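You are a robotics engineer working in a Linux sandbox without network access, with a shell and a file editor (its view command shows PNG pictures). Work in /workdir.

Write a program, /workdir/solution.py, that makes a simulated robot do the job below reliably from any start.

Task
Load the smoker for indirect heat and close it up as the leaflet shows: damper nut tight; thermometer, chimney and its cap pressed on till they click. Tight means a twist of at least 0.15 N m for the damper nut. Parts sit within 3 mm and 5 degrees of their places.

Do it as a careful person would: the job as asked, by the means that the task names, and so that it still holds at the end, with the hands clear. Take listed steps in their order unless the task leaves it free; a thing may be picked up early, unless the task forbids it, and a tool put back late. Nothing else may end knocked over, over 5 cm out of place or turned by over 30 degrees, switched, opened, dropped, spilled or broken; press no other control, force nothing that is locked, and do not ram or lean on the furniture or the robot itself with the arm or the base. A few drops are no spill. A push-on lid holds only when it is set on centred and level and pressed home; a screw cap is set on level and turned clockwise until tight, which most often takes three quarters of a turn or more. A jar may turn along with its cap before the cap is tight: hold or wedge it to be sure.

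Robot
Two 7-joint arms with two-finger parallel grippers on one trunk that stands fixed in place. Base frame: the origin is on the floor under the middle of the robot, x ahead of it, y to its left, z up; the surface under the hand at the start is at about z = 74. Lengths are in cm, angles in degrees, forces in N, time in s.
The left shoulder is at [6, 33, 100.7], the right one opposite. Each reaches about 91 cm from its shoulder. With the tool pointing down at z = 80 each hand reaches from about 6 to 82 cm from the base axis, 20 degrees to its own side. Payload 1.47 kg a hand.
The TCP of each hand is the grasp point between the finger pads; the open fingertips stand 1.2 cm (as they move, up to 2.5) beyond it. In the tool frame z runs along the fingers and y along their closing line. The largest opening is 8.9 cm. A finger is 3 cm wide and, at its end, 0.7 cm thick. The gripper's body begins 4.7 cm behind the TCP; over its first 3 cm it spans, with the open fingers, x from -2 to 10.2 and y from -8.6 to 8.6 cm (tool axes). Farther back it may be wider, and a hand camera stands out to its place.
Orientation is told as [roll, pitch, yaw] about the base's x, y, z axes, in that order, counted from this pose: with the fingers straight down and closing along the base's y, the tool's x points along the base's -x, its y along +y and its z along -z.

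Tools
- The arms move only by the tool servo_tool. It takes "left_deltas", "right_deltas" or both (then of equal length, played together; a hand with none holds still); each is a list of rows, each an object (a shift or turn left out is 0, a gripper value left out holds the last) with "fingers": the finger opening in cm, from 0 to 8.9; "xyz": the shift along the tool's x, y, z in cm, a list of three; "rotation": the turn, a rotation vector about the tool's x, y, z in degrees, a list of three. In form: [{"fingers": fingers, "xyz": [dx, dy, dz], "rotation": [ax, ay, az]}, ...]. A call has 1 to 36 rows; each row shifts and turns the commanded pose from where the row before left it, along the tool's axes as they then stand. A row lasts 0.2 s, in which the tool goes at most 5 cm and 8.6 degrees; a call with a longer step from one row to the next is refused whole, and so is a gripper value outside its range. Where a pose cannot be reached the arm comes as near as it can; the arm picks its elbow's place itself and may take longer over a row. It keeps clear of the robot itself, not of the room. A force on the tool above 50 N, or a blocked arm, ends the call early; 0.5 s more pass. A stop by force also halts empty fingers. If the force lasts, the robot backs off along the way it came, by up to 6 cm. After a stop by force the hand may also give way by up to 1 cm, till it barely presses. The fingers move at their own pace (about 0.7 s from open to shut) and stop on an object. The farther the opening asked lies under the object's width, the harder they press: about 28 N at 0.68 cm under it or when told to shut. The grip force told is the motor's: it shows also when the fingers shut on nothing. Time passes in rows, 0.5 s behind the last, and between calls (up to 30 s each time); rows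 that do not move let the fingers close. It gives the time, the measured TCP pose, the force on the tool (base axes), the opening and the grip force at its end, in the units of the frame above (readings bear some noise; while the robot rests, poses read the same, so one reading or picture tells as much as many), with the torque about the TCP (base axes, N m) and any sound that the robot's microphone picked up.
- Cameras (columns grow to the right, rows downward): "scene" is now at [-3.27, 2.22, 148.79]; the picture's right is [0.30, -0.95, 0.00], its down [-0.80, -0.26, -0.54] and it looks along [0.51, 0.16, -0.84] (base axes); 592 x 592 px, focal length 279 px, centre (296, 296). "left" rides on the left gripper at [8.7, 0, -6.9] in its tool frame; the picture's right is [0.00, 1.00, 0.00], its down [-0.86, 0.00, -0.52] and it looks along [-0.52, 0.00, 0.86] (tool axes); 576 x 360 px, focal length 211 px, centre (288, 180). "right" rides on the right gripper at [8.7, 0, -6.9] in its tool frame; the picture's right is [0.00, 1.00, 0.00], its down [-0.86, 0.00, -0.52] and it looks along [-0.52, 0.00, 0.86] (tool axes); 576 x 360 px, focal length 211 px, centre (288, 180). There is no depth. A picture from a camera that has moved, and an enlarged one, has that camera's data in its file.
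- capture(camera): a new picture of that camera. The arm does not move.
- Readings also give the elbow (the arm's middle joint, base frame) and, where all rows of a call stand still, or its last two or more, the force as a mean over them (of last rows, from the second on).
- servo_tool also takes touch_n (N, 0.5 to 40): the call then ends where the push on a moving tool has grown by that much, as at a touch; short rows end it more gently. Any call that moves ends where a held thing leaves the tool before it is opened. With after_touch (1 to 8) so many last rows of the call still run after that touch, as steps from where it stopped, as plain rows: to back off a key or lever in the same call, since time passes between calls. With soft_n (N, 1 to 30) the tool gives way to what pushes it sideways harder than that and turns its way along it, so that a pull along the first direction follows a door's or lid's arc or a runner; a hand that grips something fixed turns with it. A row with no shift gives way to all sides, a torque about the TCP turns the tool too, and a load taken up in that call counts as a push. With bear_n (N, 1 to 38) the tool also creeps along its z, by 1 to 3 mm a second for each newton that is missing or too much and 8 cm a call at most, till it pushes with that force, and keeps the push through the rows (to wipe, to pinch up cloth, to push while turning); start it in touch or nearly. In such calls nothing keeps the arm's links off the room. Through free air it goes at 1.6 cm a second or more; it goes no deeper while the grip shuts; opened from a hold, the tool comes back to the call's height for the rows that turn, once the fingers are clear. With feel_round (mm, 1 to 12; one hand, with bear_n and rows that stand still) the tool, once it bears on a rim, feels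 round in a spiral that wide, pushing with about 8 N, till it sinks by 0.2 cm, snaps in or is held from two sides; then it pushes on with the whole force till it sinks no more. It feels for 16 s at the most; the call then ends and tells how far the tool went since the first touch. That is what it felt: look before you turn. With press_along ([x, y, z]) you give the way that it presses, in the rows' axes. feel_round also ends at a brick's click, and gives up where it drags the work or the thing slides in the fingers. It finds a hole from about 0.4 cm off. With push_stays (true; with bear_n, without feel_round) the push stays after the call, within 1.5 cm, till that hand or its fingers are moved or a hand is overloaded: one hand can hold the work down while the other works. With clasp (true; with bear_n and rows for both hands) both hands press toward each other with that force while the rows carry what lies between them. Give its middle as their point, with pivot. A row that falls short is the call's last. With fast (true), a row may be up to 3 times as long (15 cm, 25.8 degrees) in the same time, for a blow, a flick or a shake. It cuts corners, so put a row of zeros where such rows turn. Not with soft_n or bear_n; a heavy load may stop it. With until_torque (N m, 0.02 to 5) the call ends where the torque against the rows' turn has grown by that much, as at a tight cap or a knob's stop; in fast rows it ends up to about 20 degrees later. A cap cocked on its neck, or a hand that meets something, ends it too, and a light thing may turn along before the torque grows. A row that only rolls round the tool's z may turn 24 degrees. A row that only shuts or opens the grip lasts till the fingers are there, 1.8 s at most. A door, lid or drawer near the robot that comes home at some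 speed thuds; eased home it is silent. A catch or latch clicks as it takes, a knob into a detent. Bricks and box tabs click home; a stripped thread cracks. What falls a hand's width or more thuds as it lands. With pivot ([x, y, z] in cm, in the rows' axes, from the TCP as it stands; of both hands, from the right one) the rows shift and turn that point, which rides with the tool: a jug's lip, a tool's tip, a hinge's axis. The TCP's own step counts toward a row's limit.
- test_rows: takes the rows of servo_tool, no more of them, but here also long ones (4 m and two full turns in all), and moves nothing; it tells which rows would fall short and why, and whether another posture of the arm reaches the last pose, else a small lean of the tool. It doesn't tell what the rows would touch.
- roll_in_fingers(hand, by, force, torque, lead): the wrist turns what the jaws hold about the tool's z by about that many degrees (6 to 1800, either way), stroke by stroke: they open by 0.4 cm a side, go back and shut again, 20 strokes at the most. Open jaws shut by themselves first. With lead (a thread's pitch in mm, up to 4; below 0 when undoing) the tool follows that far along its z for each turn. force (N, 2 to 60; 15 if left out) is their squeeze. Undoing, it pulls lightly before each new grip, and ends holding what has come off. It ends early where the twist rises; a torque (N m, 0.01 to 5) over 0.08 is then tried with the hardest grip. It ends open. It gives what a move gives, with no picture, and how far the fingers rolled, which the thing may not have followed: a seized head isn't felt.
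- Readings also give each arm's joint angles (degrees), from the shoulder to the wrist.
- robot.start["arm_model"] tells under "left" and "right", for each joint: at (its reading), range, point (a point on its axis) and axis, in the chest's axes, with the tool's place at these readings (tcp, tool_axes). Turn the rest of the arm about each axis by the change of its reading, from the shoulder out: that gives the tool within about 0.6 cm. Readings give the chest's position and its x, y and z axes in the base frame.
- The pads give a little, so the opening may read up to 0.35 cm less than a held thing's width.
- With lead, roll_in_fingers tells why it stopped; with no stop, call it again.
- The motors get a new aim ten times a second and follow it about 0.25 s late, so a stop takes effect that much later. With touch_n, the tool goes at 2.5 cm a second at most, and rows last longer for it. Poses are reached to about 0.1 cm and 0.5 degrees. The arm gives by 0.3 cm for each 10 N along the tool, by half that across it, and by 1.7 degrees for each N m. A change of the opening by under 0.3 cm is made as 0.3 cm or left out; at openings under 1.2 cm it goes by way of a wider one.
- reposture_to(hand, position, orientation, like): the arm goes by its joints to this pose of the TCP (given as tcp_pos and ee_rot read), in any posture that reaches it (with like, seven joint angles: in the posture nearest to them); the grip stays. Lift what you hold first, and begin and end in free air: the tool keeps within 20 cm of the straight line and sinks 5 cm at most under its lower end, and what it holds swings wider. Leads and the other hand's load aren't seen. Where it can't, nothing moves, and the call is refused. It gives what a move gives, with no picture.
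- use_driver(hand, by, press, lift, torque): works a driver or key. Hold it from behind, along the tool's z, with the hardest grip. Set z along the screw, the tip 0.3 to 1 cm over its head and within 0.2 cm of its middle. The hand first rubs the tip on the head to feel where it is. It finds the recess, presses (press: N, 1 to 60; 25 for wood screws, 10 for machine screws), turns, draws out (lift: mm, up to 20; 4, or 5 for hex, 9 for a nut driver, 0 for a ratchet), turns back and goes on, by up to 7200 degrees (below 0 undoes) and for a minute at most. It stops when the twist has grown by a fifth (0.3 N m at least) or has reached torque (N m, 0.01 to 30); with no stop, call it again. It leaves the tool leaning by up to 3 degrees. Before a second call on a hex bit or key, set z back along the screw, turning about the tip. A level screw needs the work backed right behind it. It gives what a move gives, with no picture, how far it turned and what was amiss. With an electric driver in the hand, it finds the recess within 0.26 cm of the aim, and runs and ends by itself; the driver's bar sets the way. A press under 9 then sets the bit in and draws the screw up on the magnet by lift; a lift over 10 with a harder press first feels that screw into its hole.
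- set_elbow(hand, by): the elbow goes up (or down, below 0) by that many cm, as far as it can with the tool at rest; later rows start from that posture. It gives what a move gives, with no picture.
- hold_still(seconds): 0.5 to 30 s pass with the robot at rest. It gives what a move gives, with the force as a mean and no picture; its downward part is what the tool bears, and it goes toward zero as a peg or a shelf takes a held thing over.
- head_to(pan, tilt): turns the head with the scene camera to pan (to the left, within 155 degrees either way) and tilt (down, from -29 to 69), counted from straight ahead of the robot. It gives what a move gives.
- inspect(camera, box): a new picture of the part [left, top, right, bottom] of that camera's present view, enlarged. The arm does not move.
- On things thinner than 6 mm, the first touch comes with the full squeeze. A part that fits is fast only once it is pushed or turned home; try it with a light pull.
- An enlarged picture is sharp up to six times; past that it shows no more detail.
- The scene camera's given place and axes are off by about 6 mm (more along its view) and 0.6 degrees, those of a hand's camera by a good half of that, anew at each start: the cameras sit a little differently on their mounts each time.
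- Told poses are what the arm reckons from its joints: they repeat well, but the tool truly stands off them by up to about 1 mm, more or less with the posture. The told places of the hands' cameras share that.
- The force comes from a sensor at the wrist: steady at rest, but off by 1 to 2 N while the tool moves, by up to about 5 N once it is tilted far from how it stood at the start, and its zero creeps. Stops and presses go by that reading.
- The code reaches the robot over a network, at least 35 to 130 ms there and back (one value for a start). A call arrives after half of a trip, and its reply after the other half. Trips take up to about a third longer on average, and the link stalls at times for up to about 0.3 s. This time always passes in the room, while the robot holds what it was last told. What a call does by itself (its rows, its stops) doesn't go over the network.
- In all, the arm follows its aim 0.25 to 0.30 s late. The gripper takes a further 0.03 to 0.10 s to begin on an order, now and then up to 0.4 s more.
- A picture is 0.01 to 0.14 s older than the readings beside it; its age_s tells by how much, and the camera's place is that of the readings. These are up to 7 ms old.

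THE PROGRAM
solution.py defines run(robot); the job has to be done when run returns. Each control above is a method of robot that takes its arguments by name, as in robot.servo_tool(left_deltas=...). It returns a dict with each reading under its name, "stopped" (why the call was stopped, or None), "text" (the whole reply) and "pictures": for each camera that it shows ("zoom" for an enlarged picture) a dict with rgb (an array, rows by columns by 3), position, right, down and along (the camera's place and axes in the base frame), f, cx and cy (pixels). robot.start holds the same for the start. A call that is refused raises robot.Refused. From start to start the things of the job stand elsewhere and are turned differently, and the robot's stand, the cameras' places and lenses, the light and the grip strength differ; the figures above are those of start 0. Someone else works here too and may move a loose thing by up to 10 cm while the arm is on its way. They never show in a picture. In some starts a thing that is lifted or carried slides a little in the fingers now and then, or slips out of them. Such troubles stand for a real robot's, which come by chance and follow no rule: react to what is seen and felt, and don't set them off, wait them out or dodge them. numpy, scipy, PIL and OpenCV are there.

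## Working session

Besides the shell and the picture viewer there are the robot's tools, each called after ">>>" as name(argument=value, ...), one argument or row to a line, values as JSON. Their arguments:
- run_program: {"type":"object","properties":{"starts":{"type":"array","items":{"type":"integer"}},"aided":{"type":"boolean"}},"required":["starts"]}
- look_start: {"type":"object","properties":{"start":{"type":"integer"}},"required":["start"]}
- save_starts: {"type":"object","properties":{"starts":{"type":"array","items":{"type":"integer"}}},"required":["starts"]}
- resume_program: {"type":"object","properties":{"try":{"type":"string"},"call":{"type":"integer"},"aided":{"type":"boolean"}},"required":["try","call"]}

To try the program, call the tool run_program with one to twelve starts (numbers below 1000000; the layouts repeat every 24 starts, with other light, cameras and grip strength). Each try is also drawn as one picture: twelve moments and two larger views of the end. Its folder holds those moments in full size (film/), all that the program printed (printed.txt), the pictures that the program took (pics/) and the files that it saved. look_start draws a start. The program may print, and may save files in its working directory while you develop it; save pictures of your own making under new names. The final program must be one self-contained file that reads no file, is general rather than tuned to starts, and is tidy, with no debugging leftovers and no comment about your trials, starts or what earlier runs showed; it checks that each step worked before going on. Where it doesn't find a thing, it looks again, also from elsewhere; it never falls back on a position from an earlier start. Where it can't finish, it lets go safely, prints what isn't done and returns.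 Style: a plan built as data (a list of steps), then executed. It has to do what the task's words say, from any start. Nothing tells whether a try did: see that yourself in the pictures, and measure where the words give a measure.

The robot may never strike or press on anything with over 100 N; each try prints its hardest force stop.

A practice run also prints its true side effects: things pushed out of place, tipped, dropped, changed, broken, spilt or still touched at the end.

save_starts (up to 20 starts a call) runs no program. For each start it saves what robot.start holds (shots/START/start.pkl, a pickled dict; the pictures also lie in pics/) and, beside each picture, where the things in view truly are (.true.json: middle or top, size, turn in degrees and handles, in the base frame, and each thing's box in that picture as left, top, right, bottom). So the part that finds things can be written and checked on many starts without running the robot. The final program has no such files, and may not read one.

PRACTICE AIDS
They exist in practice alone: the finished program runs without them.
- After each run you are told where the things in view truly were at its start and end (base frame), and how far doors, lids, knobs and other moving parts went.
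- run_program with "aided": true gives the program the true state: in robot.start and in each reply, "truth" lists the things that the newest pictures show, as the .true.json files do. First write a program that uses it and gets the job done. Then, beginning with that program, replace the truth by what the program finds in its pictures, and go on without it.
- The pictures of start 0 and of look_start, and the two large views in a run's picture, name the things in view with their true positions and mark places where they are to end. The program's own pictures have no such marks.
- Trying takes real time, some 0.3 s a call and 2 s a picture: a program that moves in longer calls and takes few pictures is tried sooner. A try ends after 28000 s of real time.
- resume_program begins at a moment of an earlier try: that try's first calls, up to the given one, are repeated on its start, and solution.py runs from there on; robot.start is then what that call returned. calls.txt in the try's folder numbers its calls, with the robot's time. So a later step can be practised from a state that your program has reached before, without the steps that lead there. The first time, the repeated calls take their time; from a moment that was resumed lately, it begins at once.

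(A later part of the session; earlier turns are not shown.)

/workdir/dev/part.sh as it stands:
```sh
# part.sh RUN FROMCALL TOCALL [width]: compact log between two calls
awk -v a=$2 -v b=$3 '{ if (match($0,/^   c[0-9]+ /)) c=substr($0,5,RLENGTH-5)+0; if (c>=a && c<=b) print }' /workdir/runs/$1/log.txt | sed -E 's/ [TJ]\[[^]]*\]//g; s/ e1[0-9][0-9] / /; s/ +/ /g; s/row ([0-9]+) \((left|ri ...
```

```bash
cd /workdir; cat src/00_head.py src/20_models.py
```

```text
"""Load the smoker for indirect heat and close it up as its leaflet shows.

The hand cameras survey the bench, and models of the parts are fitted to the edges in their
pictures. PLAN, at the end of this file, lists the steps. Each step looks at its part again, picks
a grip that suits both ends of the way, sets the part in under force control and checks the result.
Lengths are in cm, angles in degrees and forces in N; a pose is a 4 x 4 matrix.
"""
from collections import Counter
from contextlib import contextmanager, suppress
from dataclasses import dataclass, replace
from functools import cached_property, lru_cache
from itertools import cycle, product
from typing import NamedTuple

import cv2
import numpy as np
from scipy.linalg import block_diag
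from scipy.ndimage import gaussian_filter1d, maximum_filter1d
from scipy.spatial import ConvexHull
from scipy.spatial.transform import Rotation

TABLE = 74.0
HANDS = {"left": 1, "right": -1}
BOTH = (1, -1)


class Setback(Exception):
    """An attempt went wrong in a way that a fresh look and another attempt may mend."""
# ------------------------------------------------------------------------------------------ models

DOWN = np.diag([-1.0, 1, -1, 1])     # the tool with its fingers down, closing along y


class Hold(NamedTuple):
    """A family of grips on a part: the pads close on one of the points, along its y unless spun."""
    points: tuple                 # best first
    width: float
    squeeze: float                # the opening asked lies this far under the width
    depths: tuple                 # how far the fingertips pass the point, best first
    pitches: tuple = (0,)         # turns of the tool about the closing line
    rolls: tuple = (0,)           # turns of the tool about its x
    spins: tuple = (0,)           # turns of the grip about the part's z
    slant: float = 0.0            # how the faces that are gripped lean about the tool's x
    sides: tuple = (0,)           # how far beside the middle of the pads the point lies
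    squares: bool = True          # whether the pads undo a roll by turning the part to face them
    price: float = 0.0            # how much worse it is than the part's best hold


@dataclass(eq=False)
class Kind:
    name: str
    shape: Shape
    tone: tuple = (0, 0, 0)       # log brightness, log red/green and log blue/green against the bench
    fold: int = 1                 # how often it looks the same in one turn about z; 0 if it is round
    flips: tuple = (np.eye(4),)   # other turns that leave it looking the same
    rests: tuple = (np.eye(4),)   # how it may lie on a level surface, upright first
    mistakes: tuple = (np.eye(4),)    # poses that a first search may take for its own
    details: Shape = None         # the features that tell those apart
    hollow: Shape = None          # what stands in the gripper's way, where that is less than the shape
    holds: tuple = ()
    may_drop: float = 0.0         # how far over its place it may be let go if the fingers find no room
    may_tip: float = 0.0          # and by what angle off level
    straddle: float = 0.0         # the opening of the fingertips that touch its top

    @cached_property
    def symmetries(self):
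        turns = self.fold or 24
        return np.array([flip @ frame(yaw=360 * k / turns) for flip in self.flips for k in range(turns)])

    @cached_property
    def falls(self):
        """How it may lie on uneven ground or after a fall, but for its yaw."""
        tilts = np.arange(22.5, 91 if len(self.flips) > 1 else 181, 22.5) if self.small else (12, 25, 40)
        spins = range(0, 360 // self.fold, 45) if self.fold else (0,)
        return [lying(self.shape, 0), *(lying(self.shape, tilt, spin) for tilt, spin in product(tilts, spins))]

    @property
    def small(self):
        return self.shape.radius < 4


def lying(shape, tilt, spin=0):
    """The pose of a shape that is spun and tilted and rests on z = 0, with its middle over the origin."""
    pose = turn(y=tilt) @ frame(yaw=spin) @ frame(*-shape.middle)
    return raised(pose, -apply(pose, shape.corners)[:, 2].min())


def upside_down(height):
    return frame(z=height) @ turn(y=180)


def vent_holes(x, z):
    return [circle(0.52, z, x + dx, dy, 16) for dx, dy in ((1.6, 0), (-1.6, 0), (0, 1.6), (0, -1.6))]


def firebox_shape():
    lip = walls([(13.5 + out, 9 + out, z)
                 for out, z in ((0.55, 11.3), (0.55, 12.28), (0.35, 12.28), (0.13, 11.75), (0.13, 11.3))])
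    body = walls([(13.5 - t, 9 - t, z) for t in (0, 0.3) for z in (2.6, 11.47)])
    rails = [block(-11, 11, 8.1 * s, 8.7 * s, 9.4, 9.77) for s in BOTH]
    guide = (0.2, 2.9), (0.62, 2.9), (0.62, 9.3), (0.42, 9.3), (0.2, 8.6)
    guides = [np.array([[x * t, y * s, z] for y in (7.4, 8.7) for x, z in guide]) for s in BOTH for t in BOTH]
    floor, ring = block(-13.2, 13.2, -8.7, 8.7, 2.6, 2.9), cylinder(2.4, 6, 6.6, 16.33)
    return Shape(lip + body + rails + guides + [floor, ring], [circle(2.1, 6.6, 16.33)], spacing=0.4)


def lid_shape():
    body = np.vstack([oblong(13.5, 9, 0), oblong(13.5, 9, 1.2), oblong(12.37, 7.85, 6.17)])
    stud, socket = cylinder(0.25, 6.17, 8.3, -7.5, 0, 16), cylinder(0.86, 6.17, 8.17, 6.6, -4.2)
    collar, handle = cylinder(1.55, 6.17, 7.55, 8.8, 4), block(-0.87, 0.87, -4.92, 4.92, 8.8, 10.3)
    marks = vent_holes(-7.5, 6.17) + [circle(0.25, 8.17, 6.6, -4.2, 12), circle(1.3, 7.55, 8.8, 4)]
    return Shape([body, stud, socket, collar, handle], marks)


def basket_shape():
    rim = walls([(5.4 - t, 7.75 - t, z) for t in (0, 0.3) for z in (0, 2.12)])
    dividers = [block(-5.1, 5.1, y - 0.12, y + 0.12, 0, 1.5) for y in (2.48, -2.48)]
    floor, tab = block(-5.3, 5.3, -7.6, 7.6, 0, 0.4), block(-0.12, 0.12, -1.6, 1.6, 1, 5.92)
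    return Shape(rim + dividers + [block(-0.12, 0.12, -7.45, 7.45, 0, 1.5), floor, tab])


def grate_shape():
    bars = [rod((1.42 * k, -8.3, 0.29), (1.42 * k, 8.3, 0.29), 0.12) for k in range(-9, 10)]
    sides = [rod((-13, 8.36 * s, 0.28), (13, 8.36 * s, 0.28), 0.16) for s in BOTH]
    posts = [rod((0, 3.03 * s, 0.3), (0, 3.03 * s, 3), 0.2) for s in BOTH]
    return Shape(bars + sides + posts + [rod((0, -2.4, 3.52), (0, 2.4, 3.52), 0.2)], spacing=0.8)


def cap_shape():
    hat = np.vstack([cylinder(2.4, 1.95, 2.76), circle(0.48, 3.6)])
    return Shape([cylinder(1.55, 0, 0.96), cylinder(1.96, 0.96, 1.17), cylinder(1.24, 1.17, 1.95), hat])


def steps(first, last, step):
    return tuple(sorted(np.arange(first, last + step / 2, step), key=abs))


PIPE_LENGTH = 5.3
SHAPES = {
    "board": Shape([block(-12.2, 12.2, -2.75, 2.75, 0, 0.8), cylinder(0.9, 0.8, 3, 3),
                    *(cylinder(0.24, 0.8, 1.8, x, sides=12) for x in (-2.9, -9.25))]),
    "briquette": Shape([lump(2.12, 2.12, 1.4, 0.69, 0.47)]),
    "meat": Shape([lump(2.85, 6, 2, 0.58, 0.63)]),
    "baffle": Shape([block(-0.14, 0.14, -8, 8, 0, 6.34), block(-1.3, 1.3, -5, 5, 0, 0.3)]),
    "pan": Shape([np.vstack([oblong(5.36, 7.68, 4.17, 1.25), oblong(4.87, 7.25, 0, 1)])]),
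    "grate": grate_shape(),
    "cup": Shape([cylinder(1.96, 0, 4.5), cylinder(2.35, 2.24, 2.66)], [circle(1.8, 4.5)]),
    "damper": Shape([cylinder(2.64, 0, 0.8, sides=12)], vent_holes(0, 0.8) + [circle(0.37, 0.8, sides=12)]),
    "nut": Shape([cylinder(0.75, 0, 0.55), cylinder(1.3, 0.55, 1.6)], [circle(0.3, 1.6, sides=12)]),
    "thermometer": Shape([cylinder(0.22, 0, 2.05, sides=12), cylinder(1.95, 2.05, 2.9), cylinder(2.15, 2.9, 3.1)],
                         [circle(1.89, 3.1)]),
    "pipe": Shape([cylinder(1.95, 0, PIPE_LENGTH)], [circle(1.65, 0), circle(1.65, PIPE_LENGTH)]),
    "cap": cap_shape(),
}
HALF_TURN = (frame(), frame(yaw=180))
LEANS, ANY_PITCH, ANY_SIDE = steps(-30, 30, 10), steps(-165, 180, 15), (0, 0.9, -0.9)

# The bench, with its origin in the middle of its top: the shelf and leaflet over it, and what stands round it.
OVERHANG = [block(21.9, 32.8, -22.4, 22.4, 15.5, 16.9),
            np.vstack([block(22.7, 32.8, -21, 21, 17, 17), block(32, 32.8, -21, 21, 47, 47)])]
BENCH_EDGES = walls([(32.8 + t, 49 + t, 0) for t in (-0.3, 0.6)])
SURROUNDINGS = Kind("surroundings", Shape([
    block(32.8, 60, -120, 120, 0, 90), block(-18, 12, 55.5, 80, 0, 6.5), block(13, 33, 66, 120, 0, 32),
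    block(-33, 13, 77, 120, 0, 16), block(10, 24, -120, -55, 0, 20)], spacing=50))
PILLARS = Kind("pillars of the arms", Shape([cylinder(8, 0, 110, 6, 33 * s, 12) for s in BOTH], spacing=50))

BENCH = Kind("bench", Shape([block(-32.8, 32.8, -49, 49, -3, 0), *OVERHANG], spacing=1.0))
BOARD = Kind("fittings board", SHAPES["board"], (0, 0.25, -0.3), mistakes=HALF_TURN,
             details=Shape([cylinder(0.9, 0.8, 3, 3)]))
FIREBOX = Kind("firebox", firebox_shape(), (-1.2, 0, 0.05), mistakes=HALF_TURN,
               details=Shape([cylinder(2.4, 6, 6.6, 16.33)], [circle(2.1, 6.6, 16.33)]))
BASKET = Kind("charcoal basket", basket_shape(), (0.2, 0, 0.06), fold=2,
              holds=[Hold(((0, 0, 5),), 0.27, 1, (1.5, 1, 0.6), LEANS, spins=(90,))])
BRIQUETTE = Kind("briquette", SHAPES["briquette"], (-1.0, 0, 0.06), fold=4, flips=(frame(), upside_down(2.8)),
                 may_drop=3.4, may_tip=14,
                 holds=[Hold(((0, 0, 1.4),), 4.28, 0.55, (0.9, 0.8, 0.5), pitches, rolls, squares=False, price=price)
                        for pitches, rolls, price in ((LEANS, (0,), 0), (LEANS, steps(-24, 24, 6), 4),
                                                      ((45, -45, 60, -60, 75, -75), (0,), 8))])
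STICK = Kind("hickory stick", Shape([block(-1.18, 1.18, -4.48, 4.48, 0, 2.36)]), (-0.05, 0.21, -0.29), fold=2, may_drop=1.6,
             flips=[frame(z=1.18) @ turn(y=90 * k) @ frame(z=-1.18) for k in range(4)],
             holds=[Hold(tuple((0, y, 1.2) for y in (0, 1.8, -1.8, 3.6, -3.6)), 2.4, 1, (0.7, 0.1, -0.5), LEANS,
                         steps(-40, 40, 10), (90,))])
PAN = Kind("drip pan", SHAPES["pan"], (0.4, 0, 0.08), fold=2,
           hollow=Shape(walls([(5.3 - t, 7.65 - t, z) for t in (0, 0.2) for z in (0, 4.2)])),
           holds=[Hold(((5.22 * s, 0, 3.2),), 0.27, 1, (1.3, 0.8, 0.4), LEANS, spins=(90,), slant=-5 * s) for s in BOTH])
BAFFLE = Kind("heat baffle", SHAPES["baffle"], (-0.1, 0, 0.04), fold=2,
              holds=[Hold(tuple((0, y, 5.4) for y in steps(-4, 4, 2)), 0.27, 1, (1.5, 1, 0.5), LEANS, steps(-12, 12, 6), (90,))])
GRATE = Kind("cooking grate", SHAPES["grate"], (-0.1, 0, 0.02), fold=2,
             mistakes=[frame(1.42 * k) for k in range(-2, 3)], details=Shape(SHAPES["grate"].solids[-3:]),
             holds=[Hold(((0, 0, 3.57),), 0.5, 1, (1.4, 1), LEANS, spins=(90,))])
MEAT = Kind("brisket", SHAPES["meat"], (-0.63, 0.55, -0.03), fold=2, may_drop=0.3,
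            holds=[Hold(tuple((0, y, 2) for y in steps(-1, 1, 1)), 5.72, 0.3, (1.4, 1, 0.6), LEANS, steps(-18, 18, 6), (90,),
                        squares=False)])
LID = Kind("lid", lid_shape(), (-0.75, 0.62, 0.03), mistakes=HALF_TURN,
           holds=[Hold(((0, 0, 9.6),), 1.8, 2, (1.5, 1), LEANS, spins=(90, 270))])
CUP = Kind("grease cup", SHAPES["cup"], (-0.6, 0, 0.03), fold=0, may_drop=1.7,
           holds=[Hold(((0, 0, 3.9),), 3.92, 0.55, (1, 0.7, 0.4, 0), steps(-172.5, 180, 7.5), sides=ANY_SIDE)])
DAMPER = Kind("vent damper", SHAPES["damper"], (-0.2, 0, 0.04), fold=4, flips=(frame(), upside_down(0.8)),
              holds=[Hold(((0, 0, 0.4),), 5.1, 0.6, (0.25, 0.05, -0.15), steps(-40, 40, 10), spins=(15, 45, 75), sides=ANY_SIDE)])
NUT = Kind("damper nut", SHAPES["nut"], (-0.45, 0.2, -0.75), fold=0, rests=(frame(), lying(SHAPES["nut"], 50)),
           holds=[Hold(((0, 0, 1.1),), 2.58, 0.6, (0.65, 0.3, 0), ANY_PITCH, sides=ANY_SIDE)])
THERMOMETER = Kind("thermometer", SHAPES["thermometer"], (0.15, 0, 0.03), fold=0,
                   rests=(frame(), lying(SHAPES["thermometer"], 49)),
                   holds=[Hold(((0, 0, 2.7),), 4.3, 1, (0.9, 0.6, 0.3), ANY_PITCH)])
PIPE = Kind("chimney pipe", SHAPES["pipe"], (-0.25, 0, 0.05), fold=0, flips=(frame(), upside_down(PIPE_LENGTH)),
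            rests=(frame(), lying(SHAPES["pipe"], 90)), straddle=2.5,
            holds=[Hold(((0, 0, 3.6), (0, 0, 2.7)), 3.9, 1, (1.2, 0.7, 0.35), steps(-172.5, 180, 7.5)),
                   Hold(((0, 0, PIPE_LENGTH / 2),), PIPE_LENGTH, 1, (0.8, 0.2, -0.6), slant=90)])
CAP = Kind("chimney cap", SHAPES["cap"], (-0.86, 0, 0.03), fold=0, rests=(frame(), lying(SHAPES["cap"], 66)),
           holds=[Hold(((0, 0, 2.35),), 4.75, 1, (1, 0.7, 0.4), ANY_PITCH)])


@dataclass(eq=False)
class Thing:
    kind: Kind
    pose: np.ndarray
    support: float = 0.0          # how well its edges showed when it was last fitted
    base: "Thing" = None          # what it has been put in or on
    found: bool = True
    lost_at: np.ndarray = None    # where it was last missed
    fast: bool = False            # whether it has clicked into place
    sided: bool = False           # whether its like ends have been told apart
    views: tuple = ()             # the best views of it since it last moved
    trace: tuple = None           # its edges as the camera of the hand that holds it has seen them

    @property
    def middle(self):
        return apply(self.pose, self.kind.shape.middle)

    @property
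    def stack(self):
        """What it rests on, from the bottom up, and itself."""
        return [*(self.base.stack if self.base else []), self]


def nearest_turn(kind, pose, like):
    """Of the poses in which a part looks the same as in the given one, the nearest to another."""
    if kind.fold:
        turns = pose @ kind.symmetries
    else:
        turns = np.array([pose @ flip @ frame(yaw=yaw_of(inverse(pose @ flip) @ like)) for flip in kind.flips])
    return turns[np.argmax(np.einsum("nij,ij->n", turns[:, :3, :3], like[:3, :3]))]


# The gripper, in the tool frame.

def fingertip(opening):
    """How far the fingertips stand beyond the TCP."""
    return np.sqrt(5.5 ** 2 - (opening / 2 - 0.86) ** 2) - 2.96


def finger_solids(opening):
    tip, half = fingertip(opening), opening / 2
    swing = np.arcsin((half - 0.9) / 5.5) + np.radians(23)
    knuckle = np.array([3.5 + 5.1 * np.sin(swing), -9.1 + 5.1 * np.cos(swing)])
    disc = circle(0.62, 0, sides=8)[:, :2]
    pad = [(half + y, tip - z) for y, z in ((0, 0), (0.7, 0), (1.4, 1.2), (1.4, 3.9), (0, 4.3))]
    links = [*pad[3:], (half + 2.5, tip - 5), *(disc + (half + 2.6, tip - 6.1)), *(disc + knuckle), (3.5, -9.1)]
    return [np.array([[x * width, y * side, z] for y, z in section for x in BOTH])
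            for section, width in ((pad, 1.5), (links, 1.3)) for side in BOTH]


def finger_edges(opening):
    """Points on the outline of the fingers as the hand camera sees it, and the directions there."""
    tip, half = fingertip(opening), opening / 2
    lines = np.array([((-1, half, tip - 0.2), (1, half, tip - 0.2)), ((-1.37, half, tip - 0.4), (-1.37, half, tip - 3.6)),
                      ((1.36, half + 0.25, tip), (1.36, half + 0.5, tip)),
                      ((1.5, half + 0.78, tip - 0.3), (1.5, half + 0.78, tip - 1.1))])
    start, end = np.concatenate([lines, lines * (1, -1, 1)]).transpose(1, 0, 2)
    return np.linspace(start, end, 8).reshape(-1, 3), np.tile(unit(end - start), (8, 1))


@lru_cache
def finger_points(opening):
    """Points on the fingers, and coarser ones on the rest of the hand."""
    solids = finger_solids(opening)
    return (np.vstack([skin(solid, 0.3) for solid in solids[:2]]),
            np.vstack([skin(solid, 1.0) for solid in solids[2:]] + [HAND_POINTS]))


def hand_points(opening):
    """Coarse points all over the hand."""
    fingers, rest = finger_points(round(opening, 1))
    return np.vstack([fingers[::8], rest])


PALM = np.vstack([block(-2.4, 2.4, -4.2, 4.2, -4.4, -4.4), block(-3.7, 3.7, -5.2, 5.2, -7, -7)])
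HAND_SOLIDS = [PALM, block(-3.7, 3.7, -5.2, 5.2, -15.4, -7), block(-5.7, -3.3, -1.8, 1.8, -11.7, -8),
               np.vstack([block(7.4, 10.9, -1.5, 1.5, -9.8, -7.4), block(8.8, 9.9, -1.5, 1.5, -6.4, -6.4),
                          block(3, 3, -1.5, 1.5, -14, -9)]),
               cylinder(4.7, -30, -15.4, sides=16)]
HAND_POINTS = np.vstack([skin(solid, spacing) for solid, spacing in zip(HAND_SOLIDS, (1, 2, 1.2, 1, 3.5))])
CAMERA_MOUNT = np.array([[0, -0.8557, -0.5174, 8.67], [1, 0, 0, 0], [0, -0.5174, 0.8557, -6.9], [0, 0, 0, 1]])
```

```bash
cd /workdir; cat src/50_planning.py
```

```text
# ---------------------------------------------------------------------------------------- planning

MAX_TILT = 70                     # of the tool near the bench
CRUISING = TABLE + 11.5           # over the top of every loose thing
HEAD_ROOM = 2.5                   # the hand comes straight down to a part, and leaves it, from at least this height


class Relief:
    """The height of the things that stand about (the bench is the first): coarsely, or finely close to a point."""

    def __init__(self, things, close_to=None):
        middle, half, self.cell = ((55, 10), 90, 0.5) if close_to is None else (close_to[:2], 32, 0.1)
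        self.bench, self.low = things[0], np.array(middle) - half
        self.heights = np.full((int(2 * half / self.cell),) * 2, TABLE, np.float32)
        self.widened = {}
        for thing in [*things[1:], Thing(SURROUNDINGS, self.bench.pose), Thing(PILLARS, frame())]:
            shape = thing.kind.hollow or thing.kind.shape
            for solid, planes in zip(shape.solids, shape.planes):
                self.add(apply(thing.pose, solid), planes @ inverse(thing.pose))

    def add(self, solid, planes):
        cells = (solid[:, :2] - self.low) / self.cell
        first = np.maximum(cells.min(0).round().astype(int), 0)
        last = np.minimum(cells.max(0).round().astype(int) + 1, len(self.heights))
        if np.all(last > first):
            inside = np.zeros(last - first, np.uint8)
            cv2.fillConvexPoly(inside, cv2.convexHull(((cells - first)[:, ::-1] * 16).round().astype(np.int32)), 1, shift=4)
            index = np.argwhere(inside) + first
            roof = planes[planes[:, 2] > 0.15]
            tops = (-((self.low + self.cell * index) @ roof[:, :2].T + roof[:, 3]) / roof[:, 2]).min(1)
            self.heights[tuple(index.T)] = np.maximum(self.heights[tuple(index.T)], np.minimum(tops, solid[:, 2].max()))

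    def depth(self, x, y, z, margin):
        """For each row of points, how far the deepest lies under the top of what stands within the margin of it."""
        size = 2 * round(margin / self.cell) + 1
        if size not in self.widened:
            self.widened[size] = cv2.dilate(self.heights, cv2.getStructuringElement(cv2.MORPH_ELLIPSE, (size, size)))
        i, j = (np.clip((c - np.float32(low)) / self.cell + 0.5, 0, len(self.heights) - 1).astype(np.int32)
                for c, low in zip((x, y), self.low))
        return (self.widened[size][i, j] - z).max(1)

    def lift(self, poses, points, margin):
        """How far each pose would have to rise for the points to clear everything, with a margin sideways."""
        return np.concatenate([[]] + [self.depth(*spread_out(poses[first:first + 200], points), margin)
                                      for first in range(0, len(poses), 200)])

    def top(self, point, margin=0):
        return self.lift(frame(*point[:2])[None], np.zeros((1, 3)), margin)[0]

    def arm_lift(self, arm, poses):
        x, y, z = arm.links(poses)
        return self.depth(x, y, np.where(x > 21, z, np.inf), 6) + 5

    def hand_lift(self, poses, opening, margin):
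        fingers, hand = finger_points(round(opening, 1))
        return np.maximum(self.lift(poses, fingers, margin) + 0.1, self.lift(poses, hand, margin + 0.4) + 0.5)


def shelf_room(bench, poses, points):
    """How far the points keep from the shelf and the leaflet at each of the poses."""
    x, y, z = spread_out(inverse(bench.pose) @ poses, points)
    return np.max([21.9 + 0.31 * np.maximum(z - 19, 0) - x, np.abs(y) - 22.4, 15.5 - z], axis=0).min(1)


def sweep_poses(arm, start, end):
    """Poses from start to end; the tool turns the way that the last joint allows."""
    yaws = [arm.heading(pose)[0] for pose in (start, end)]
    leans = [motion_of(pose @ DOWN @ frame(yaw=-yaw)) for pose, yaw in zip((start, end), yaws)]
    change = leans[1] - leans[0]
    count = int(max(length(change[:3]) / 2.5, np.hypot(length(change[3:]), yaws[1] - yaws[0]) / 7.5)) + 1
    return [twist(leans[0] + share * change) @ frame(yaw=yaws[0] + share * (yaws[1] - yaws[0])) @ DOWN
            for share in np.linspace(0, 1, count + 1)]


def route(arm, relief, start, end, opening, load=None):
    """Poses that lead from start to end over everything known; None if there are none.

    load holds the points of what the hand carries, in the tool frame. Where it can, a long way also clears
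    whatever may have been put in it unseen. Where the shelf is in the way the hand first draws back to a line,
    and the less room there is, the closer together the poses lie.
    """
    points = np.vstack([hand_points(opening), *([] if load is None else [load[::2]])])
    ends = np.array([start, end])
    allowed, room = max(1.15, *arm.strain(ends) + 0.05), shelf_room(relief.bench, ends, points).min() - 0.1
    cautions = [(2, CRUISING), (2, 0), (1, 0), (0.5, 0)][0 if length((end - start)[:2, 3]) > 6 else 1:]
    for (margin, floor), (line, aside) in product(cautions, [(99, 0), *product((14, 8, 4, 0, -6, -12), (0, 12, -12))]):
        backs = [min(relief.bench.pose[0, 3] + line - pose[0, 3], 0) for pose in (start, end)]
        if line < 99 and not any(backs):
            continue
        stops = [start, *(frame(back, aside * (back < 0)) @ pose for back, pose in zip(backs, (start, end))), end]
        poses = np.array([pose for a, b in zip(stops, stops[1:]) if max(gap(a, b)) > 1e-3
                          for pose in sweep_poses(arm, a, b)] or [end])
        high = poses.copy()
        high[:, 2, 3] += np.maximum(floor - spread_out(poses, points)[2].min(1), 0)
        spare = (arm.strain(high) < 1) & (shelf_room(relief.bench, high, points) > 3)
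        needed = poses[:, 2, 3] + np.maximum(relief.lift(poses, points, margin) + 0.75 * margin, relief.arm_lift(arm, poses))
        needed[[0, -1]] = np.maximum(needed[[0, -1]], poses[[0, -1], 2, 3])
        needed = np.maximum(maximum_filter1d(needed, 3), spare * high[:, 2, 3])
        poses[:, 2, 3] = np.maximum(poses[:, 2, 3], np.minimum(np.maximum.accumulate(needed),
                                                              np.maximum.accumulate(needed[::-1])[::-1]))
        least = 0.8 * margin if margin > 0.5 else min(0.4, room)
        if arm.strain(poses).max() < allowed and shelf_room(relief.bench, poses, points).min() > least:
            poses = pace(start, [*poses, end], 1.4 * margin, 4 * margin)
            if shelf_room(relief.bench, np.array(poses), points).min() > least:
                return poses
    return None


@lru_cache
def grips_of(hold):
    """The tool poses of a hold, in the part's frame, as it closes and as it carries; and their costs."""
    grips = []
    for (i, point), (j, depth), pitch, roll, spin, side in product(enumerate(hold.points), enumerate(hold.depths),
                                                                   hold.pitches, hold.rolls, hold.spins, hold.sides):
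        if side * pitch >= 0 and (pitch or not side):
            square = frame(*point, spin) @ DOWN @ turn(x=hold.slant) @ turn(y=pitch)
            inward = frame(side, 0, depth - fingertip(hold.width))
            closing = square @ turn(x=roll) @ inward
            cost = 0.2 * i + 0.4 * j ** 2 + min(abs(pitch), 60) / 40 + abs(roll) / (5 if hold.squares else 12) + abs(side)
            cost += hold.price
            grips.append((closing, square @ inward if hold.squares else closing, cost))
    return [np.array(column) for column in zip(*grips)]


def touches_of(kind, opening):
    """The tool poses, in a part's frame, that set the fingertips on the middle of its top; and their costs.

    A tool that leans meets a blunt top with the lowest edge of its fingertips.
    """
    poses, costs = [], []
    for pitch, roll, spin in product(LEANS, (0,) if opening else steps(-24, 24, 8), (0, 90)):
        lean = frame(*kind.shape.middle[:2], kind.shape.corners[:, 2].max(), spin) @ DOWN @ turn(y=pitch) @ turn(x=roll)
        poses.append(lean @ frame(*np.sign(lean[2, :2].round(2)) * (1.35, 0.6) * (kind is not CAP), -fingertip(opening)))
        costs.append(abs(pitch) / 30 + abs(roll) / 20)
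    return np.array(poses), np.array(costs)


class Transfer(NamedTuple):
    cost: float
    arm: Arm
    part: Thing
    origin: np.ndarray            # where it lies
    hold: Hold
    grip: np.ndarray              # the tool in the part's frame as it closes
    carry: np.ndarray             # and as it carries the part
    opening: float                # of the fingers on their way down to the part
    goal: np.ndarray              # the part's pose at the end, as the grip suits it
    drop: float


def release_opening(width):
    return max(width + 0.55, 1.4)


def ease(arms, relief, poses, opening):
    """For each arm, what the poses cost it; infinity where they are out of the question."""
    above = raised(poses, HEAD_ROOM)
    strain = np.array([np.where(relief.arm_lift(arm, poses) > 0, 9, np.maximum(arm.strain(poses), arm.strain(above) - 0.1))
                       for arm in arms])
    room, fine = np.zeros(len(poses)), strain.min(0) < 1
    room[fine] = np.minimum(*(shelf_room(relief.bench, tried[fine], hand_points(opening)) for tried in (poses, above)))
    cost = np.interp(room, (0.6, 1.2, 3), (4.5, 2, 0)) + (tilt_of(poses @ DOWN) / 40) ** 2 + 2 * strain ** 2
    return np.where((strain < 1) & (room > 0.6), cost, np.inf)


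class Site:
    """A part among the other things, as the gripper has to fit round it at a spot."""

    def __init__(self, arms, things, part, spot):
        self.arms, self.things, self.part, self.spot = arms, things, part, spot
        others = [thing for thing in things if thing is not part]
        self.coarse, self.fine = Relief(others), Relief(others, spot)

    @cached_property
    def with_part(self):
        return Relief(self.things, self.spot)

    def pick_costs(self, poses, width):
        """What it costs each arm to grip at the poses, and how wide to open for it."""
        costs, opening = np.full((len(self.arms), len(poses)), np.inf), np.zeros(len(poses))
        left = np.flatnonzero(tilt_of(poses @ DOWN) <= MAX_TILT)
        eased = costs.copy()
        eased[:, left] = ease(self.arms, self.coarse, poses[left], min(width + 1.8, 8.8))
        left = np.flatnonzero(np.isfinite(eased.min(0)))
        left = left[self.fine.hand_lift(poses[left], width, 0.1) <= 0]
        for room, margin, price in ((0.9, 0.5, 0), (0.6, 0.3, 0.5), (1.3, 0.3, 0.7), (0.35, 0.1, 1.5), (0.9, 0.1, 1.5)):
            wide = min(max(width + 2 * room, 1.3), 8.8)
            clear = self.with_part.hand_lift(poses[left], wide, margin) <= 0
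            costs[:, left[clear]], opening[left[clear]] = eased[:, left[clear]] + price, wide
            left = left[~clear]
        return costs, opening

    def place_costs(self, poses, width, max_tilt):
        """What it costs each arm to let go at the poses, and from how much higher it has to do that."""
        price, drop = np.full(len(poses), np.inf), np.zeros(len(poses))
        left = np.flatnonzero(tilt_of(poses @ DOWN) <= max_tilt)
        left = left[np.min([arm.strain(poses[left]) for arm in self.arms], axis=0) < 1.1]
        for margin, extra in ((0.1, 2), (0.3, 0.5), (0.5, 0)):
            lift = np.maximum(*(self.fine.hand_lift(poses[left], wide, margin) for wide in (width, release_opening(width))))
            left, lift = left[lift <= self.part.kind.may_drop], np.maximum(lift[lift <= self.part.kind.may_drop], 0)
            better = extra + 2.5 * lift < price[left]
            price[left[better]], drop[left[better]] = (extra + 2.5 * lift)[better], lift[better]
        costs, left = np.tile(price, (len(self.arms), 1)), np.flatnonzero(np.isfinite(price))
        lifted = poses[left]
        lifted[:, 2, 3] += drop[left]
        costs[:, left] += ease(self.arms, self.coarse, lifted, release_opening(width))
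        return costs, drop


def transfers(arms, part, goals, things, max_tilt):
    """The ways to take a part from where it lies to one of the goal poses, which lie at one spot."""
    here, there = Site(arms, things, part, part.middle), Site(arms, things, part, goals[0][:3, 3])
    found, ups = [], part.kind.symmetries[:, 2, 2]
    overturned = np.where(part.sided & (np.outer(ups, ups) < 0), np.inf, 0)
    for hold in part.kind.holds:
        closing, carrying, costs = grips_of(hold)
        closing, carrying = (part.kind.symmetries[None] @ poses[:, None] for poses in (closing, carrying))
        pick, opening = here.pick_costs(part.pose @ closing.reshape(-1, 4, 4), hold.width)
        pick, opening = pick.reshape(len(arms), len(costs), -1), opening.reshape(len(costs), -1)
        useful = np.flatnonzero(np.isfinite(pick).any(axis=(0, 2)))
        for goal in goals if len(useful) else ():
            place, drop = there.place_costs(goal @ carrying[useful].reshape(-1, 4, 4), hold.width, max_tilt)
            place, drop = place.reshape(len(arms), len(useful), -1), drop.reshape(len(useful), -1)
            place += abs(tilt_of(goal) - tilt_of(goals[0])) / 4
            for (a, arm), (u, g) in product(enumerate(arms), enumerate(useful)):
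                pairs = pick[a, g, :, None] + place[a, u] + overturned
                if np.isfinite(pairs.min()):
                    pairs += np.abs(arm.heading(part.pose @ closing[g])[0][:, None] - arm.heading(goal @ carrying[g])[0]) / 300
                    i, j = np.unravel_index(pairs.argmin(), pairs.shape)
                    found.append(Transfer(costs[g] + pairs[i, j], arm, part, part.pose, hold, closing[g, i], carrying[g, i],
                                          opening[g, i], goal @ carrying[g, j] @ inverse(carrying[g, i]), drop[u, j]))
    return found


def tipped(kind, goal):
    """A goal, and the poses in which the part may be let go over it when the fingers find no room."""
    pivot = frame(*kind.shape.middle)
    leans = [turn(**{axis: sign * kind.may_tip}) for axis, sign in product("xy", BOTH) if kind.may_tip]
    return [goal] + [goal @ pivot @ lean @ inverse(pivot) for lean in leans]


def ease_of_picking(arms, part, things):
    """What the best grip on a part costs."""
    site, best = Site(arms, things, part, part.middle), np.inf
    for hold in part.kind.holds:
        poses = part.pose @ part.kind.symmetries[None] @ grips_of(hold)[0][:, None]
        best = min(best, site.pick_costs(poses.reshape(-1, 4, 4), hold.width)[0].min())
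    return best


def looking_at(point, distance, heading, elevation):
    """The tool pose whose camera looks at a point, from a heading and down by an elevation."""
    tool = frame(yaw=heading) @ turn(y=elevation - 58.8) @ DOWN
    camera = tool @ CAMERA_MOUNT
    return frame(*(point - distance * camera[:3, 2] - camera[:3, 3])) @ tool
```

```bash
cd /workdir; ls runs | tail -12; grep -n "step 2[6-9]\|step 3" runs/027_start35/log.txt; sh dev/part.sh runs/027_start35 880 935 260 | cut -c1-260
```

```text
024_start29
024_start35
024_start53
025_start24
025_start29
025_start35
025_start53
026_start29
027_start24
027_start35
027_start36
027_start37
177:== step 3 put the briquette in its place call 178 t 291.6 real 473
775:== step 26 press the thermometer home call 872 t 1453.1 real 2251
783:== step 27 put the chimney pipe in its place call 880 t 1465.9 real 2275
827:== step 27 put the chimney pipe in its place call 939 t 1567.3 real 2456
834:== step 27 put the chimney pipe in its place call 944 t 1567.3 real 2458
837:== step 27 put the chimney pipe in its place call 945 t 1567.3 real 2459awk: fatal: cannot open file `/workdir/runs/runs/027_start35/log.txt' for reading: No such file or directory
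```

```bash
cd /workdir; sed -n 770,860p runs/027_start35/log.txt | cut -c1-250
```

```text
   c869 1450s r 2  p[46.32,-3.78,96.34] r[-0.7,15.2,-150.2] F[0.1,0.2,-1.1] T[-0.02,-0.04,-0.03] w4.85 g0.0 J[129,32,-101,125,41,52,-23] e126  
   c870 1452s r 4  p[46.31,-3.77,98.3] r[-0.7,15.2,-150.2] F[0.0,0.2,-1.3] T[-0.01,-0.05,-0.02] w4.88 g0.1 J[130,32,-104,123,40,56,-22] e126  
   c871 1453s r 4  p[46.28,-3.78,104.28] r[-0.7,15.2,-150.2] F[-0.1,0.4,-1.2] T[-0.05,-0.06,-0.04] w4.85 g0.1 J[132,33,-111,116,37,65,-20] e126  
  refit v250 thermometer s0.73 n1 at[46.43 -3.55 94.05] yaw -89.9 tilt 0.0 d[-0.18  0.04  0.  ]
The thermometer is 0.10 cm and 0.0 degrees off its place.
== step 26 press the thermometer home call 872 t 1453.1 real 2251
   c874 1456s r 9  p[46.43,-3.6,104.12] r[0.0,0.1,-150.2] F[-0.1,-0.3,-0.9] T[0.03,-0.01,-0.02] w0.0 g20.9 J[109,28,-90,99,28,82,-14] e127  
   c875 1458s r 4  p[46.44,-3.51,99.84] r[0.0,0.0,-149.7] F[-0.2,-0.2,-0.9] T[0.03,-0.04,-0.03] w0.0 g20.5 J[109,29,-87,104,30,76,-16] e126  
   c876 1460s r 14 {'touch_n': 2.5} p[46.46,-3.52,98.06] r[0.0,0.0,-149.7] F[-0.2,-0.2,-0.7] T[0.03,-0.03,-0.02] w0.0 g20.3 J[108,29,-86,107,30,74,-16] e126 row 11 (right hand): TOUCH 
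   c877 1462s r 5 {'bear_n': 16} p[46.47,-3.47,97.4] r[-0.1,-0.1,-149.7] F[-5.5,-2.4,15.8] T[-0.08,0.2,-0.01] w0.0 g22.3 J[108,29,-85,107,31,73,-17] e126  ['heard: snap']
   c878 1463s r 3  p[46.44,-3.46,97.79] r[0.0,0.0,-149.7] F[0.1,-0.2,-1.0] T[0.03,0.01,-0.02] w0.0 g21.0 J[108,29,-85,107,30,73,-16] e126  
   c879 1464s r 3  p[46.5,-3.48,99.0] r[-0.1,0.0,-149.7] F[0.0,-0.3,-1.0] T[0.03,-0.01,-0.01] w0.0 g20.4 J[109,28,-86,106,30,75,-16] e126  
   c880 1466s r 4  p[46.45,-3.48,103.99] r[-0.1,0.0,-149.7] F[-0.1,-0.1,-1.0] T[0.01,-0.02,-0.02] w0.0 g20.5 J[109,26,-88,99,26,81,-14] e127  
== step 27 put the chimney pipe in its place call 880 t 1465.9 real 2275
   c882 1470s r 11  p[51.72,4.09,111.27] r[0.1,16.2,-140.3] F[0.0,0.4,-1.2] T[-0.04,-0.06,-0.03] w8.88 g0.1 J[100,27,-80,86,32,74,-20] e126  
   c885 1474s r 20  p[52.49,-7.41,108.23] r[0.0,-10.7,100.2] F[-0.2,0.3,-0.8] T[-0.02,-0.04,-0.03] w8.88 g0.0 J[88,39,-93,86,49,97,78] e124  
  refit v251,252 lid s0.79 n2 at[50.61  3.1  90.65] yaw -89.9 tilt 0.0 d[ 0.05 -0.04 -0.  ] | truth d[ 0.01  0.1  -0.05] yaw -90.0 tilt 0
   c888 1480s r 25  p[25.87,-51.95,110.03] r[-0.2,-0.1,-100.1] F[0.1,0.0,-0.9] T[0.0,0.01,-0.02] w8.88 g0.1 J[115,40,-166,128,9,91,-134] e126  
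   c889 1485s r reposture_to {'position': [25.87,-51.95,110.03],'orientation': [-0.2,-0.1,-100.1],'like': [10,-50,-30,127,-23,97,-95]} p[25.87,-51.92,109.99] r[0.0,0.0,-99.9] F[0.2,-0.1,-1.1] T[0.01,0.02,-0.01] w8.88 g0.0 J[10,-50,-31,127,-23,98,-94]
   c891 1490s l 24  p[69.07,26.0,100.49] r[0.0,-10.7,19.9] F[-0.3,0.3,-0.1] T[-0.05,-0.06,0.0] w8.88 g0.1 J[20,25,-15,81,2,65,-154] e125  
   c894 1498s l 36  p[71.61,40.26,100.56] r[8.3,-6.1,-84.5] F[-0.3,0.6,-0.6] T[-0.09,-0.08,0.0] w8.88 g0.0 J[22,42,-52,67,40,79,70] e121  
   c895 1500s l 8  p[72.01,42.72,100.65] r[0.0,-11.0,-40.0] F[0.0,0.7,-0.4] T[-0.12,-0.03,0.0] w8.88 g0.2 J[18,45,-54,62,46,84,112] e119  
   c898 1503s l 9  p[74.41,40.7,90.28] r[-0.1,-23.7,-40.1] F[0.0,0.3,-0.1] T[-0.06,-0.02,0.0] w8.88 g0.1 J[21,46,-49,80,61,64,99] e118  
  freely v[253, 254, 255] 2.1s chimney pipe [85.02 31.78 75.95] yaw -86 tilt 90 sup 0.66 
  choose 0.1s chimney pipe [85.02 31.78 75.95] yaw -86 tilt 90 sup 0.66 None
  choose 0.5s chimney pipe [85.02 31.78 75.95] yaw -86 tilt 90 sup 0.66 left cost 3.73 open 7.1 drop 0.00 tilts 45/0/90 tip[-0.57  0.57  2.65] to [32.27 -1.68 75.95]
   c903 1518s l 36  p[82.51,33.13,81.24] r[19.9,36.2,-147.8] F[-0.6,0.2,-0.4] T[-0.04,-0.12,-0.01] w7.07 g0.1 J[24,56,-28,80,68,14,-21] e113  
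   c904 1520s l 8  p[83.98,31.71,79.48] r[0.0,45.1,-175.8] F[-0.2,-0.1,-0.2] T[0.01,-0.06,0.02] w7.07 g0.0 J[23,61,-24,76,68,4,-44] e110  
  refit v256 chimney pipe s0.74 n4 at[85.02 31.78 75.95] yaw -85.9 tilt 90.0 d[0. 0. 0.]
   c906 1521s l 1 {'touch_n': 4} p[84.08,31.76,79.5] r[0.0,45.1,-175.7] F[-0.6,0.0,-0.4] T[0.0,-0.13,0.0] w7.07 g0.0 J[23,62,-24,76,68,5,-43] e111  
  refit v257 chimney pipe s0.74 n5 at[85.02 31.77 75.95] yaw -85.8 tilt 90.0 d[ 0.   -0.01  0.  ]
   c908 1524s l 7 {'touch_n': 4} p[84.02,31.58,76.93] r[0.0,45.2,-175.7] F[-0.5,0.0,-0.4] T[0.0,-0.12,0.0] w7.07 g0.0 J[21,64,-20,73,70,2,-46] e109  
   c909 1524s l 2  p[84.0,31.72,77.06] r[0.0,45.1,-175.7] F[-0.3,0.2,-0.3] T[-0.03,-0.08,-0.02] w7.07 g0.1 J[21,64,-20,74,70,2,-46] e109  
   c910 1526s l 2  p[84.0,31.73,77.05] r[0.0,45.1,-175.8] F[-0.4,0.3,-0.3] T[-0.01,-0.09,-0.01] w5.14 g22.8 J[21,64,-20,74,70,2,-46] e109  
   c912 1527s l 3  p[84.01,31.74,77.96] r[0.0,45.1,-175.7] F[-0.3,-0.1,-1.1] T[0.0,-0.11,0.01] w5.14 g22.8 J[21,63,-21,74,69,3,-45] e110  
   c913 1528s l 2  p[84.05,31.76,79.51] r[0.1,45.1,-175.7] F[-0.7,0.0,-0.7] T[0.0,-0.12,0.01] w5.14 g22.5 J[22,61,-23,76,68,4,-43] e111  
  load v259 chimney pipe at[-0.06  0.    1.5 ] s0.86 
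   c916 1536s l 36  p[54.18,18.97,95.85] r[7.7,25.8,-157.9] F[0.0,0.4,-1.1] T[-0.06,-0.07,-0.03] w5.14 g22.8 J[-22,23,61,104,131,-51,-100] e127  
   c917 1544s l 35  p[30.36,0.36,82.44] r[-0.3,0.0,-135.0] F[0.0,0.5,-0.9] T[-0.08,-0.01,0.0] w5.14 g22.5 J[14,38,55,108,142,-54,-48] e122  
  load v260 chimney pipe at[-0.06  0.    1.5 ] s0.92 
   c919 1545s l 2  p[30.37,0.2,82.4] r[-0.3,0.0,-135.1] F[-0.2,0.8,-1.0] T[-0.13,-0.03,0.01] w5.14 g22.6 J[15,38,55,108,142,-55,-48] e122  
   c920 1546s l 2  p[30.48,0.22,82.5] r[-0.3,0.0,-135.0] F[-0.1,0.6,-0.9] T[-0.1,-0.03,0.0] w5.14 g23.3 J[15,38,55,108,142,-55,-48] e122  
   c921 1547s l 2  p[30.48,0.24,82.37] r[-0.3,0.0,-135.1] F[0.2,0.5,-0.7] T[-0.08,0.01,0.01] w5.14 g22.7 J[15,38,55,108,142,-55,-48] e122  
   c922 1554s l 34 {'touch_n': 3} p[30.45,0.22,77.41] r[0.0,0.1,-135.1] F[0.1,0.7,0.1] T[-0.06,-0.01,0.0] w5.14 g23.3 J[18,42,50,110,137,-49,-44] e120 row 34 (left hand): TOUCH 
   c923 1555s l 2  p[30.44,0.22,77.41] r[0.0,0.1,-135.1] F[0.1,0.5,-0.2] T[-0.09,0.0,0.01] w5.74 g0.1 J[18,42,50,110,137,-49,-44] e120  
   c924 1557s l 4  p[30.38,0.28,79.41] r[0.1,0.1,-135.1] F[-0.1,0.8,-0.3] T[-0.12,-0.03,0.01] w5.74 g0.2 J[16,40,52,110,139,-51,-45] e121  
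   c925 1558s l 4  p[30.45,0.28,85.42] r[0.1,0.1,-135.1] F[0.0,0.9,-0.2] T[-0.15,-0.02,0.0] w5.74 g0.0 J[12,36,58,107,144,-58,-49] e123  
  refit v261 chimney pipe s0.64 n1 at[30.36  0.35 75.95] yaw -0.1 tilt 90.0 d[-0.03  0.16 -0.  ]
   c928 1561s l 7  p[32.24,1.94,87.88] r[0.1,0.9,-140.2] F[0.1,0.9,-0.3] T[-0.14,0.0,0.0] w8.88 g0.1 J[6,34,62,106,145,-61,-58] e123  
   c931 1565s l 17  p[31.57,-1.8,87.98] r[-0.1,1.0,120.4] F[0.1,0.6,-0.2] T[-0.1,0.0,0.01] w8.88 g0.1 J[5,53,80,103,124,-74,-140] e118  
   test: left hand would fall short: row 9, 10, 11, 12 (row 9: joint 6, 7 at its end (1 is at the shoulder); short by 0.1 cm and 3.0 degrees; another posture of the arm reaches the last pose)
   test: left hand would fall short: row 9, 10, 11, 12, 13, 14, 15, 16, 17, 18, 19, 20 (row 9: joint 6, 7 at its end (1 is at the shoulder); short by 0.1 cm and 3.0 degrees; another posture of the arm reaches the last pose)
   test: left hand would fall short: row 16, 17, 18, 19, 20, 21, 22, 23, 24, 25, 26 (row 16: joint 6, 7 at its end (1 is at the shoulder); short by 1.0 cm and 0.0 degrees; another posture of the arm reaches the last pose)
   c937 1567s l 7  p[31.2,-4.42,87.15] r[-0.2,-10.6,99.8] F[-0.1,0.8,-0.1] T[-0.11,-0.03,0.01] w8.88 g0.1 J[21,64,76,84,121,-90,-161] e112  
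  freely v[262, 263, 264] 2.4s chimney pipe [30.32  0.3  75.83] yaw 135 tilt 90 sup 0.63 
   test: left hand would fall short: row 16, 17, 18, 19, 20, 21, 22, 23, 24, 25, 26, 27 (row 16: joint 6, 7 at its end (1 is at the shoulder); short by 1.8 cm and 0.0 degrees; another posture of the arm reaches the last pose)
Trying to put the chimney pipe in its place: there is no way for the left arm.
== step 27 put the chimney pipe in its place call 939 t 1567.3 real 2456
   test: left hand would fall short: row 10, 11, 12, 13, 14, 15, 16, 17 (row 10: joint 6, 7 at its end (1 is at the shoulder); short by 1.7 cm and 2.0 degrees; another posture of the arm reaches the last pose)
   test: left hand would fall short: row 3, 4, 5, 6, 7, 8, 9, 10, 11, 12, 13 (row 3: joint 6, 7 at its end (1 is at the shoulder); short by 0.3 cm and 1.0 degrees; another posture of the arm reaches the last pose)
   test: left hand would fall short: row 18, 19, 20, 21, 22, 23 (row 18: joint 5, 6 at its end (1 is at the shoulder); short by 0.9 cm and 4.0 degrees; another posture of the arm reaches the last pose)
   test: left hand would fall short: row 16, 17, 18, 19, 20, 21, 22, 23, 24, 25, 26, 27 (row 16: joint 6, 7 at its end (1 is at the shoulder); short by 1.8 cm and 0.0 degrees; another posture of the arm reaches the last pose)
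   test: left hand would fall short: row 16, 17, 18, 19, 20, 21, 22, 23, 24, 25, 26, 27 (row 16: joint 6, 7 at its end (1 is at the shoulder); short by 1.8 cm and 0.0 degrees; another posture of the arm reaches the last pose)
Trying to put the chimney pipe in its place: there is nowhere to look from.
== step 27 put the chimney pipe in its place call 944 t 1567.3 real 2458
   test: left hand would fall short: row 14, 15, 16, 17, 18, 19 (row 14: joint 6, 7 at its end (1 is at the shoulder); short by 2.3 cm and 2.0 degrees; another posture of the arm reaches the last pose)
Trying to put the chimney pipe in its place: there is no way for the left arm.
== step 27 put the chimney pipe in its place call 945 t 1567.3 real 2459
   test: left hand would fall short: row 10, 11, 12, 13, 14, 15, 16, 17 (row 10: joint 6, 7 at its end (1 is at the shoulder); short by 1.7 cm and 2.0 degrees; another posture of the arm reaches the last pose)
   test: left hand would fall short: row 3, 4, 5, 6, 7, 8, 9, 10, 11, 12, 13 (row 3: joint 6, 7 at its end (1 is at the shoulder); short by 0.3 cm and 1.0 degrees; another posture of the arm reaches the last pose)
   test: left hand would fall short: row 18, 19, 20, 21, 22, 23 (row 18: joint 5, 6 at its end (1 is at the shoulder); short by 0.9 cm and 4.0 degrees; another posture of the arm reaches the last pose)
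   test: left hand would fall short: row 16, 17, 18, 19, 20, 21, 22, 23, 24, 25, 26, 27 (row 16: joint 6, 7 at its end (1 is at the shoulder); short by 1.8 cm and 0.0 degrees; another posture of the arm reaches the last pose)
   test: left hand would fall short: row 16, 17, 18, 19, 20, 21, 22, 23, 24, 25, 26, 27 (row 16: joint 6, 7 at its end (1 is at the shoulder); short by 1.8 cm and 0.0 degrees; another posture of the arm reaches the last pose)
Trying to put the chimney pipe in its place: there is nowhere to look from.
   test: left hand would fall short: row 16, 17, 18, 19, 20, 21, 22, 23, 24, 25, 26, 27 (row 16: joint 6, 7 at its end (1 is at the shoulder); short by 1.8 cm and 0.0 degrees; another posture of the arm reaches the last pose)
Not done: put the chimney pipe in its place.
Not done: stand the chimney pipe the right way up.
Not done: press the chimney pipe home.
Not done: put the chimney cap in its place.
Not done: press the chimney cap home.
END calls 951 t 1567.3 real 2462
```

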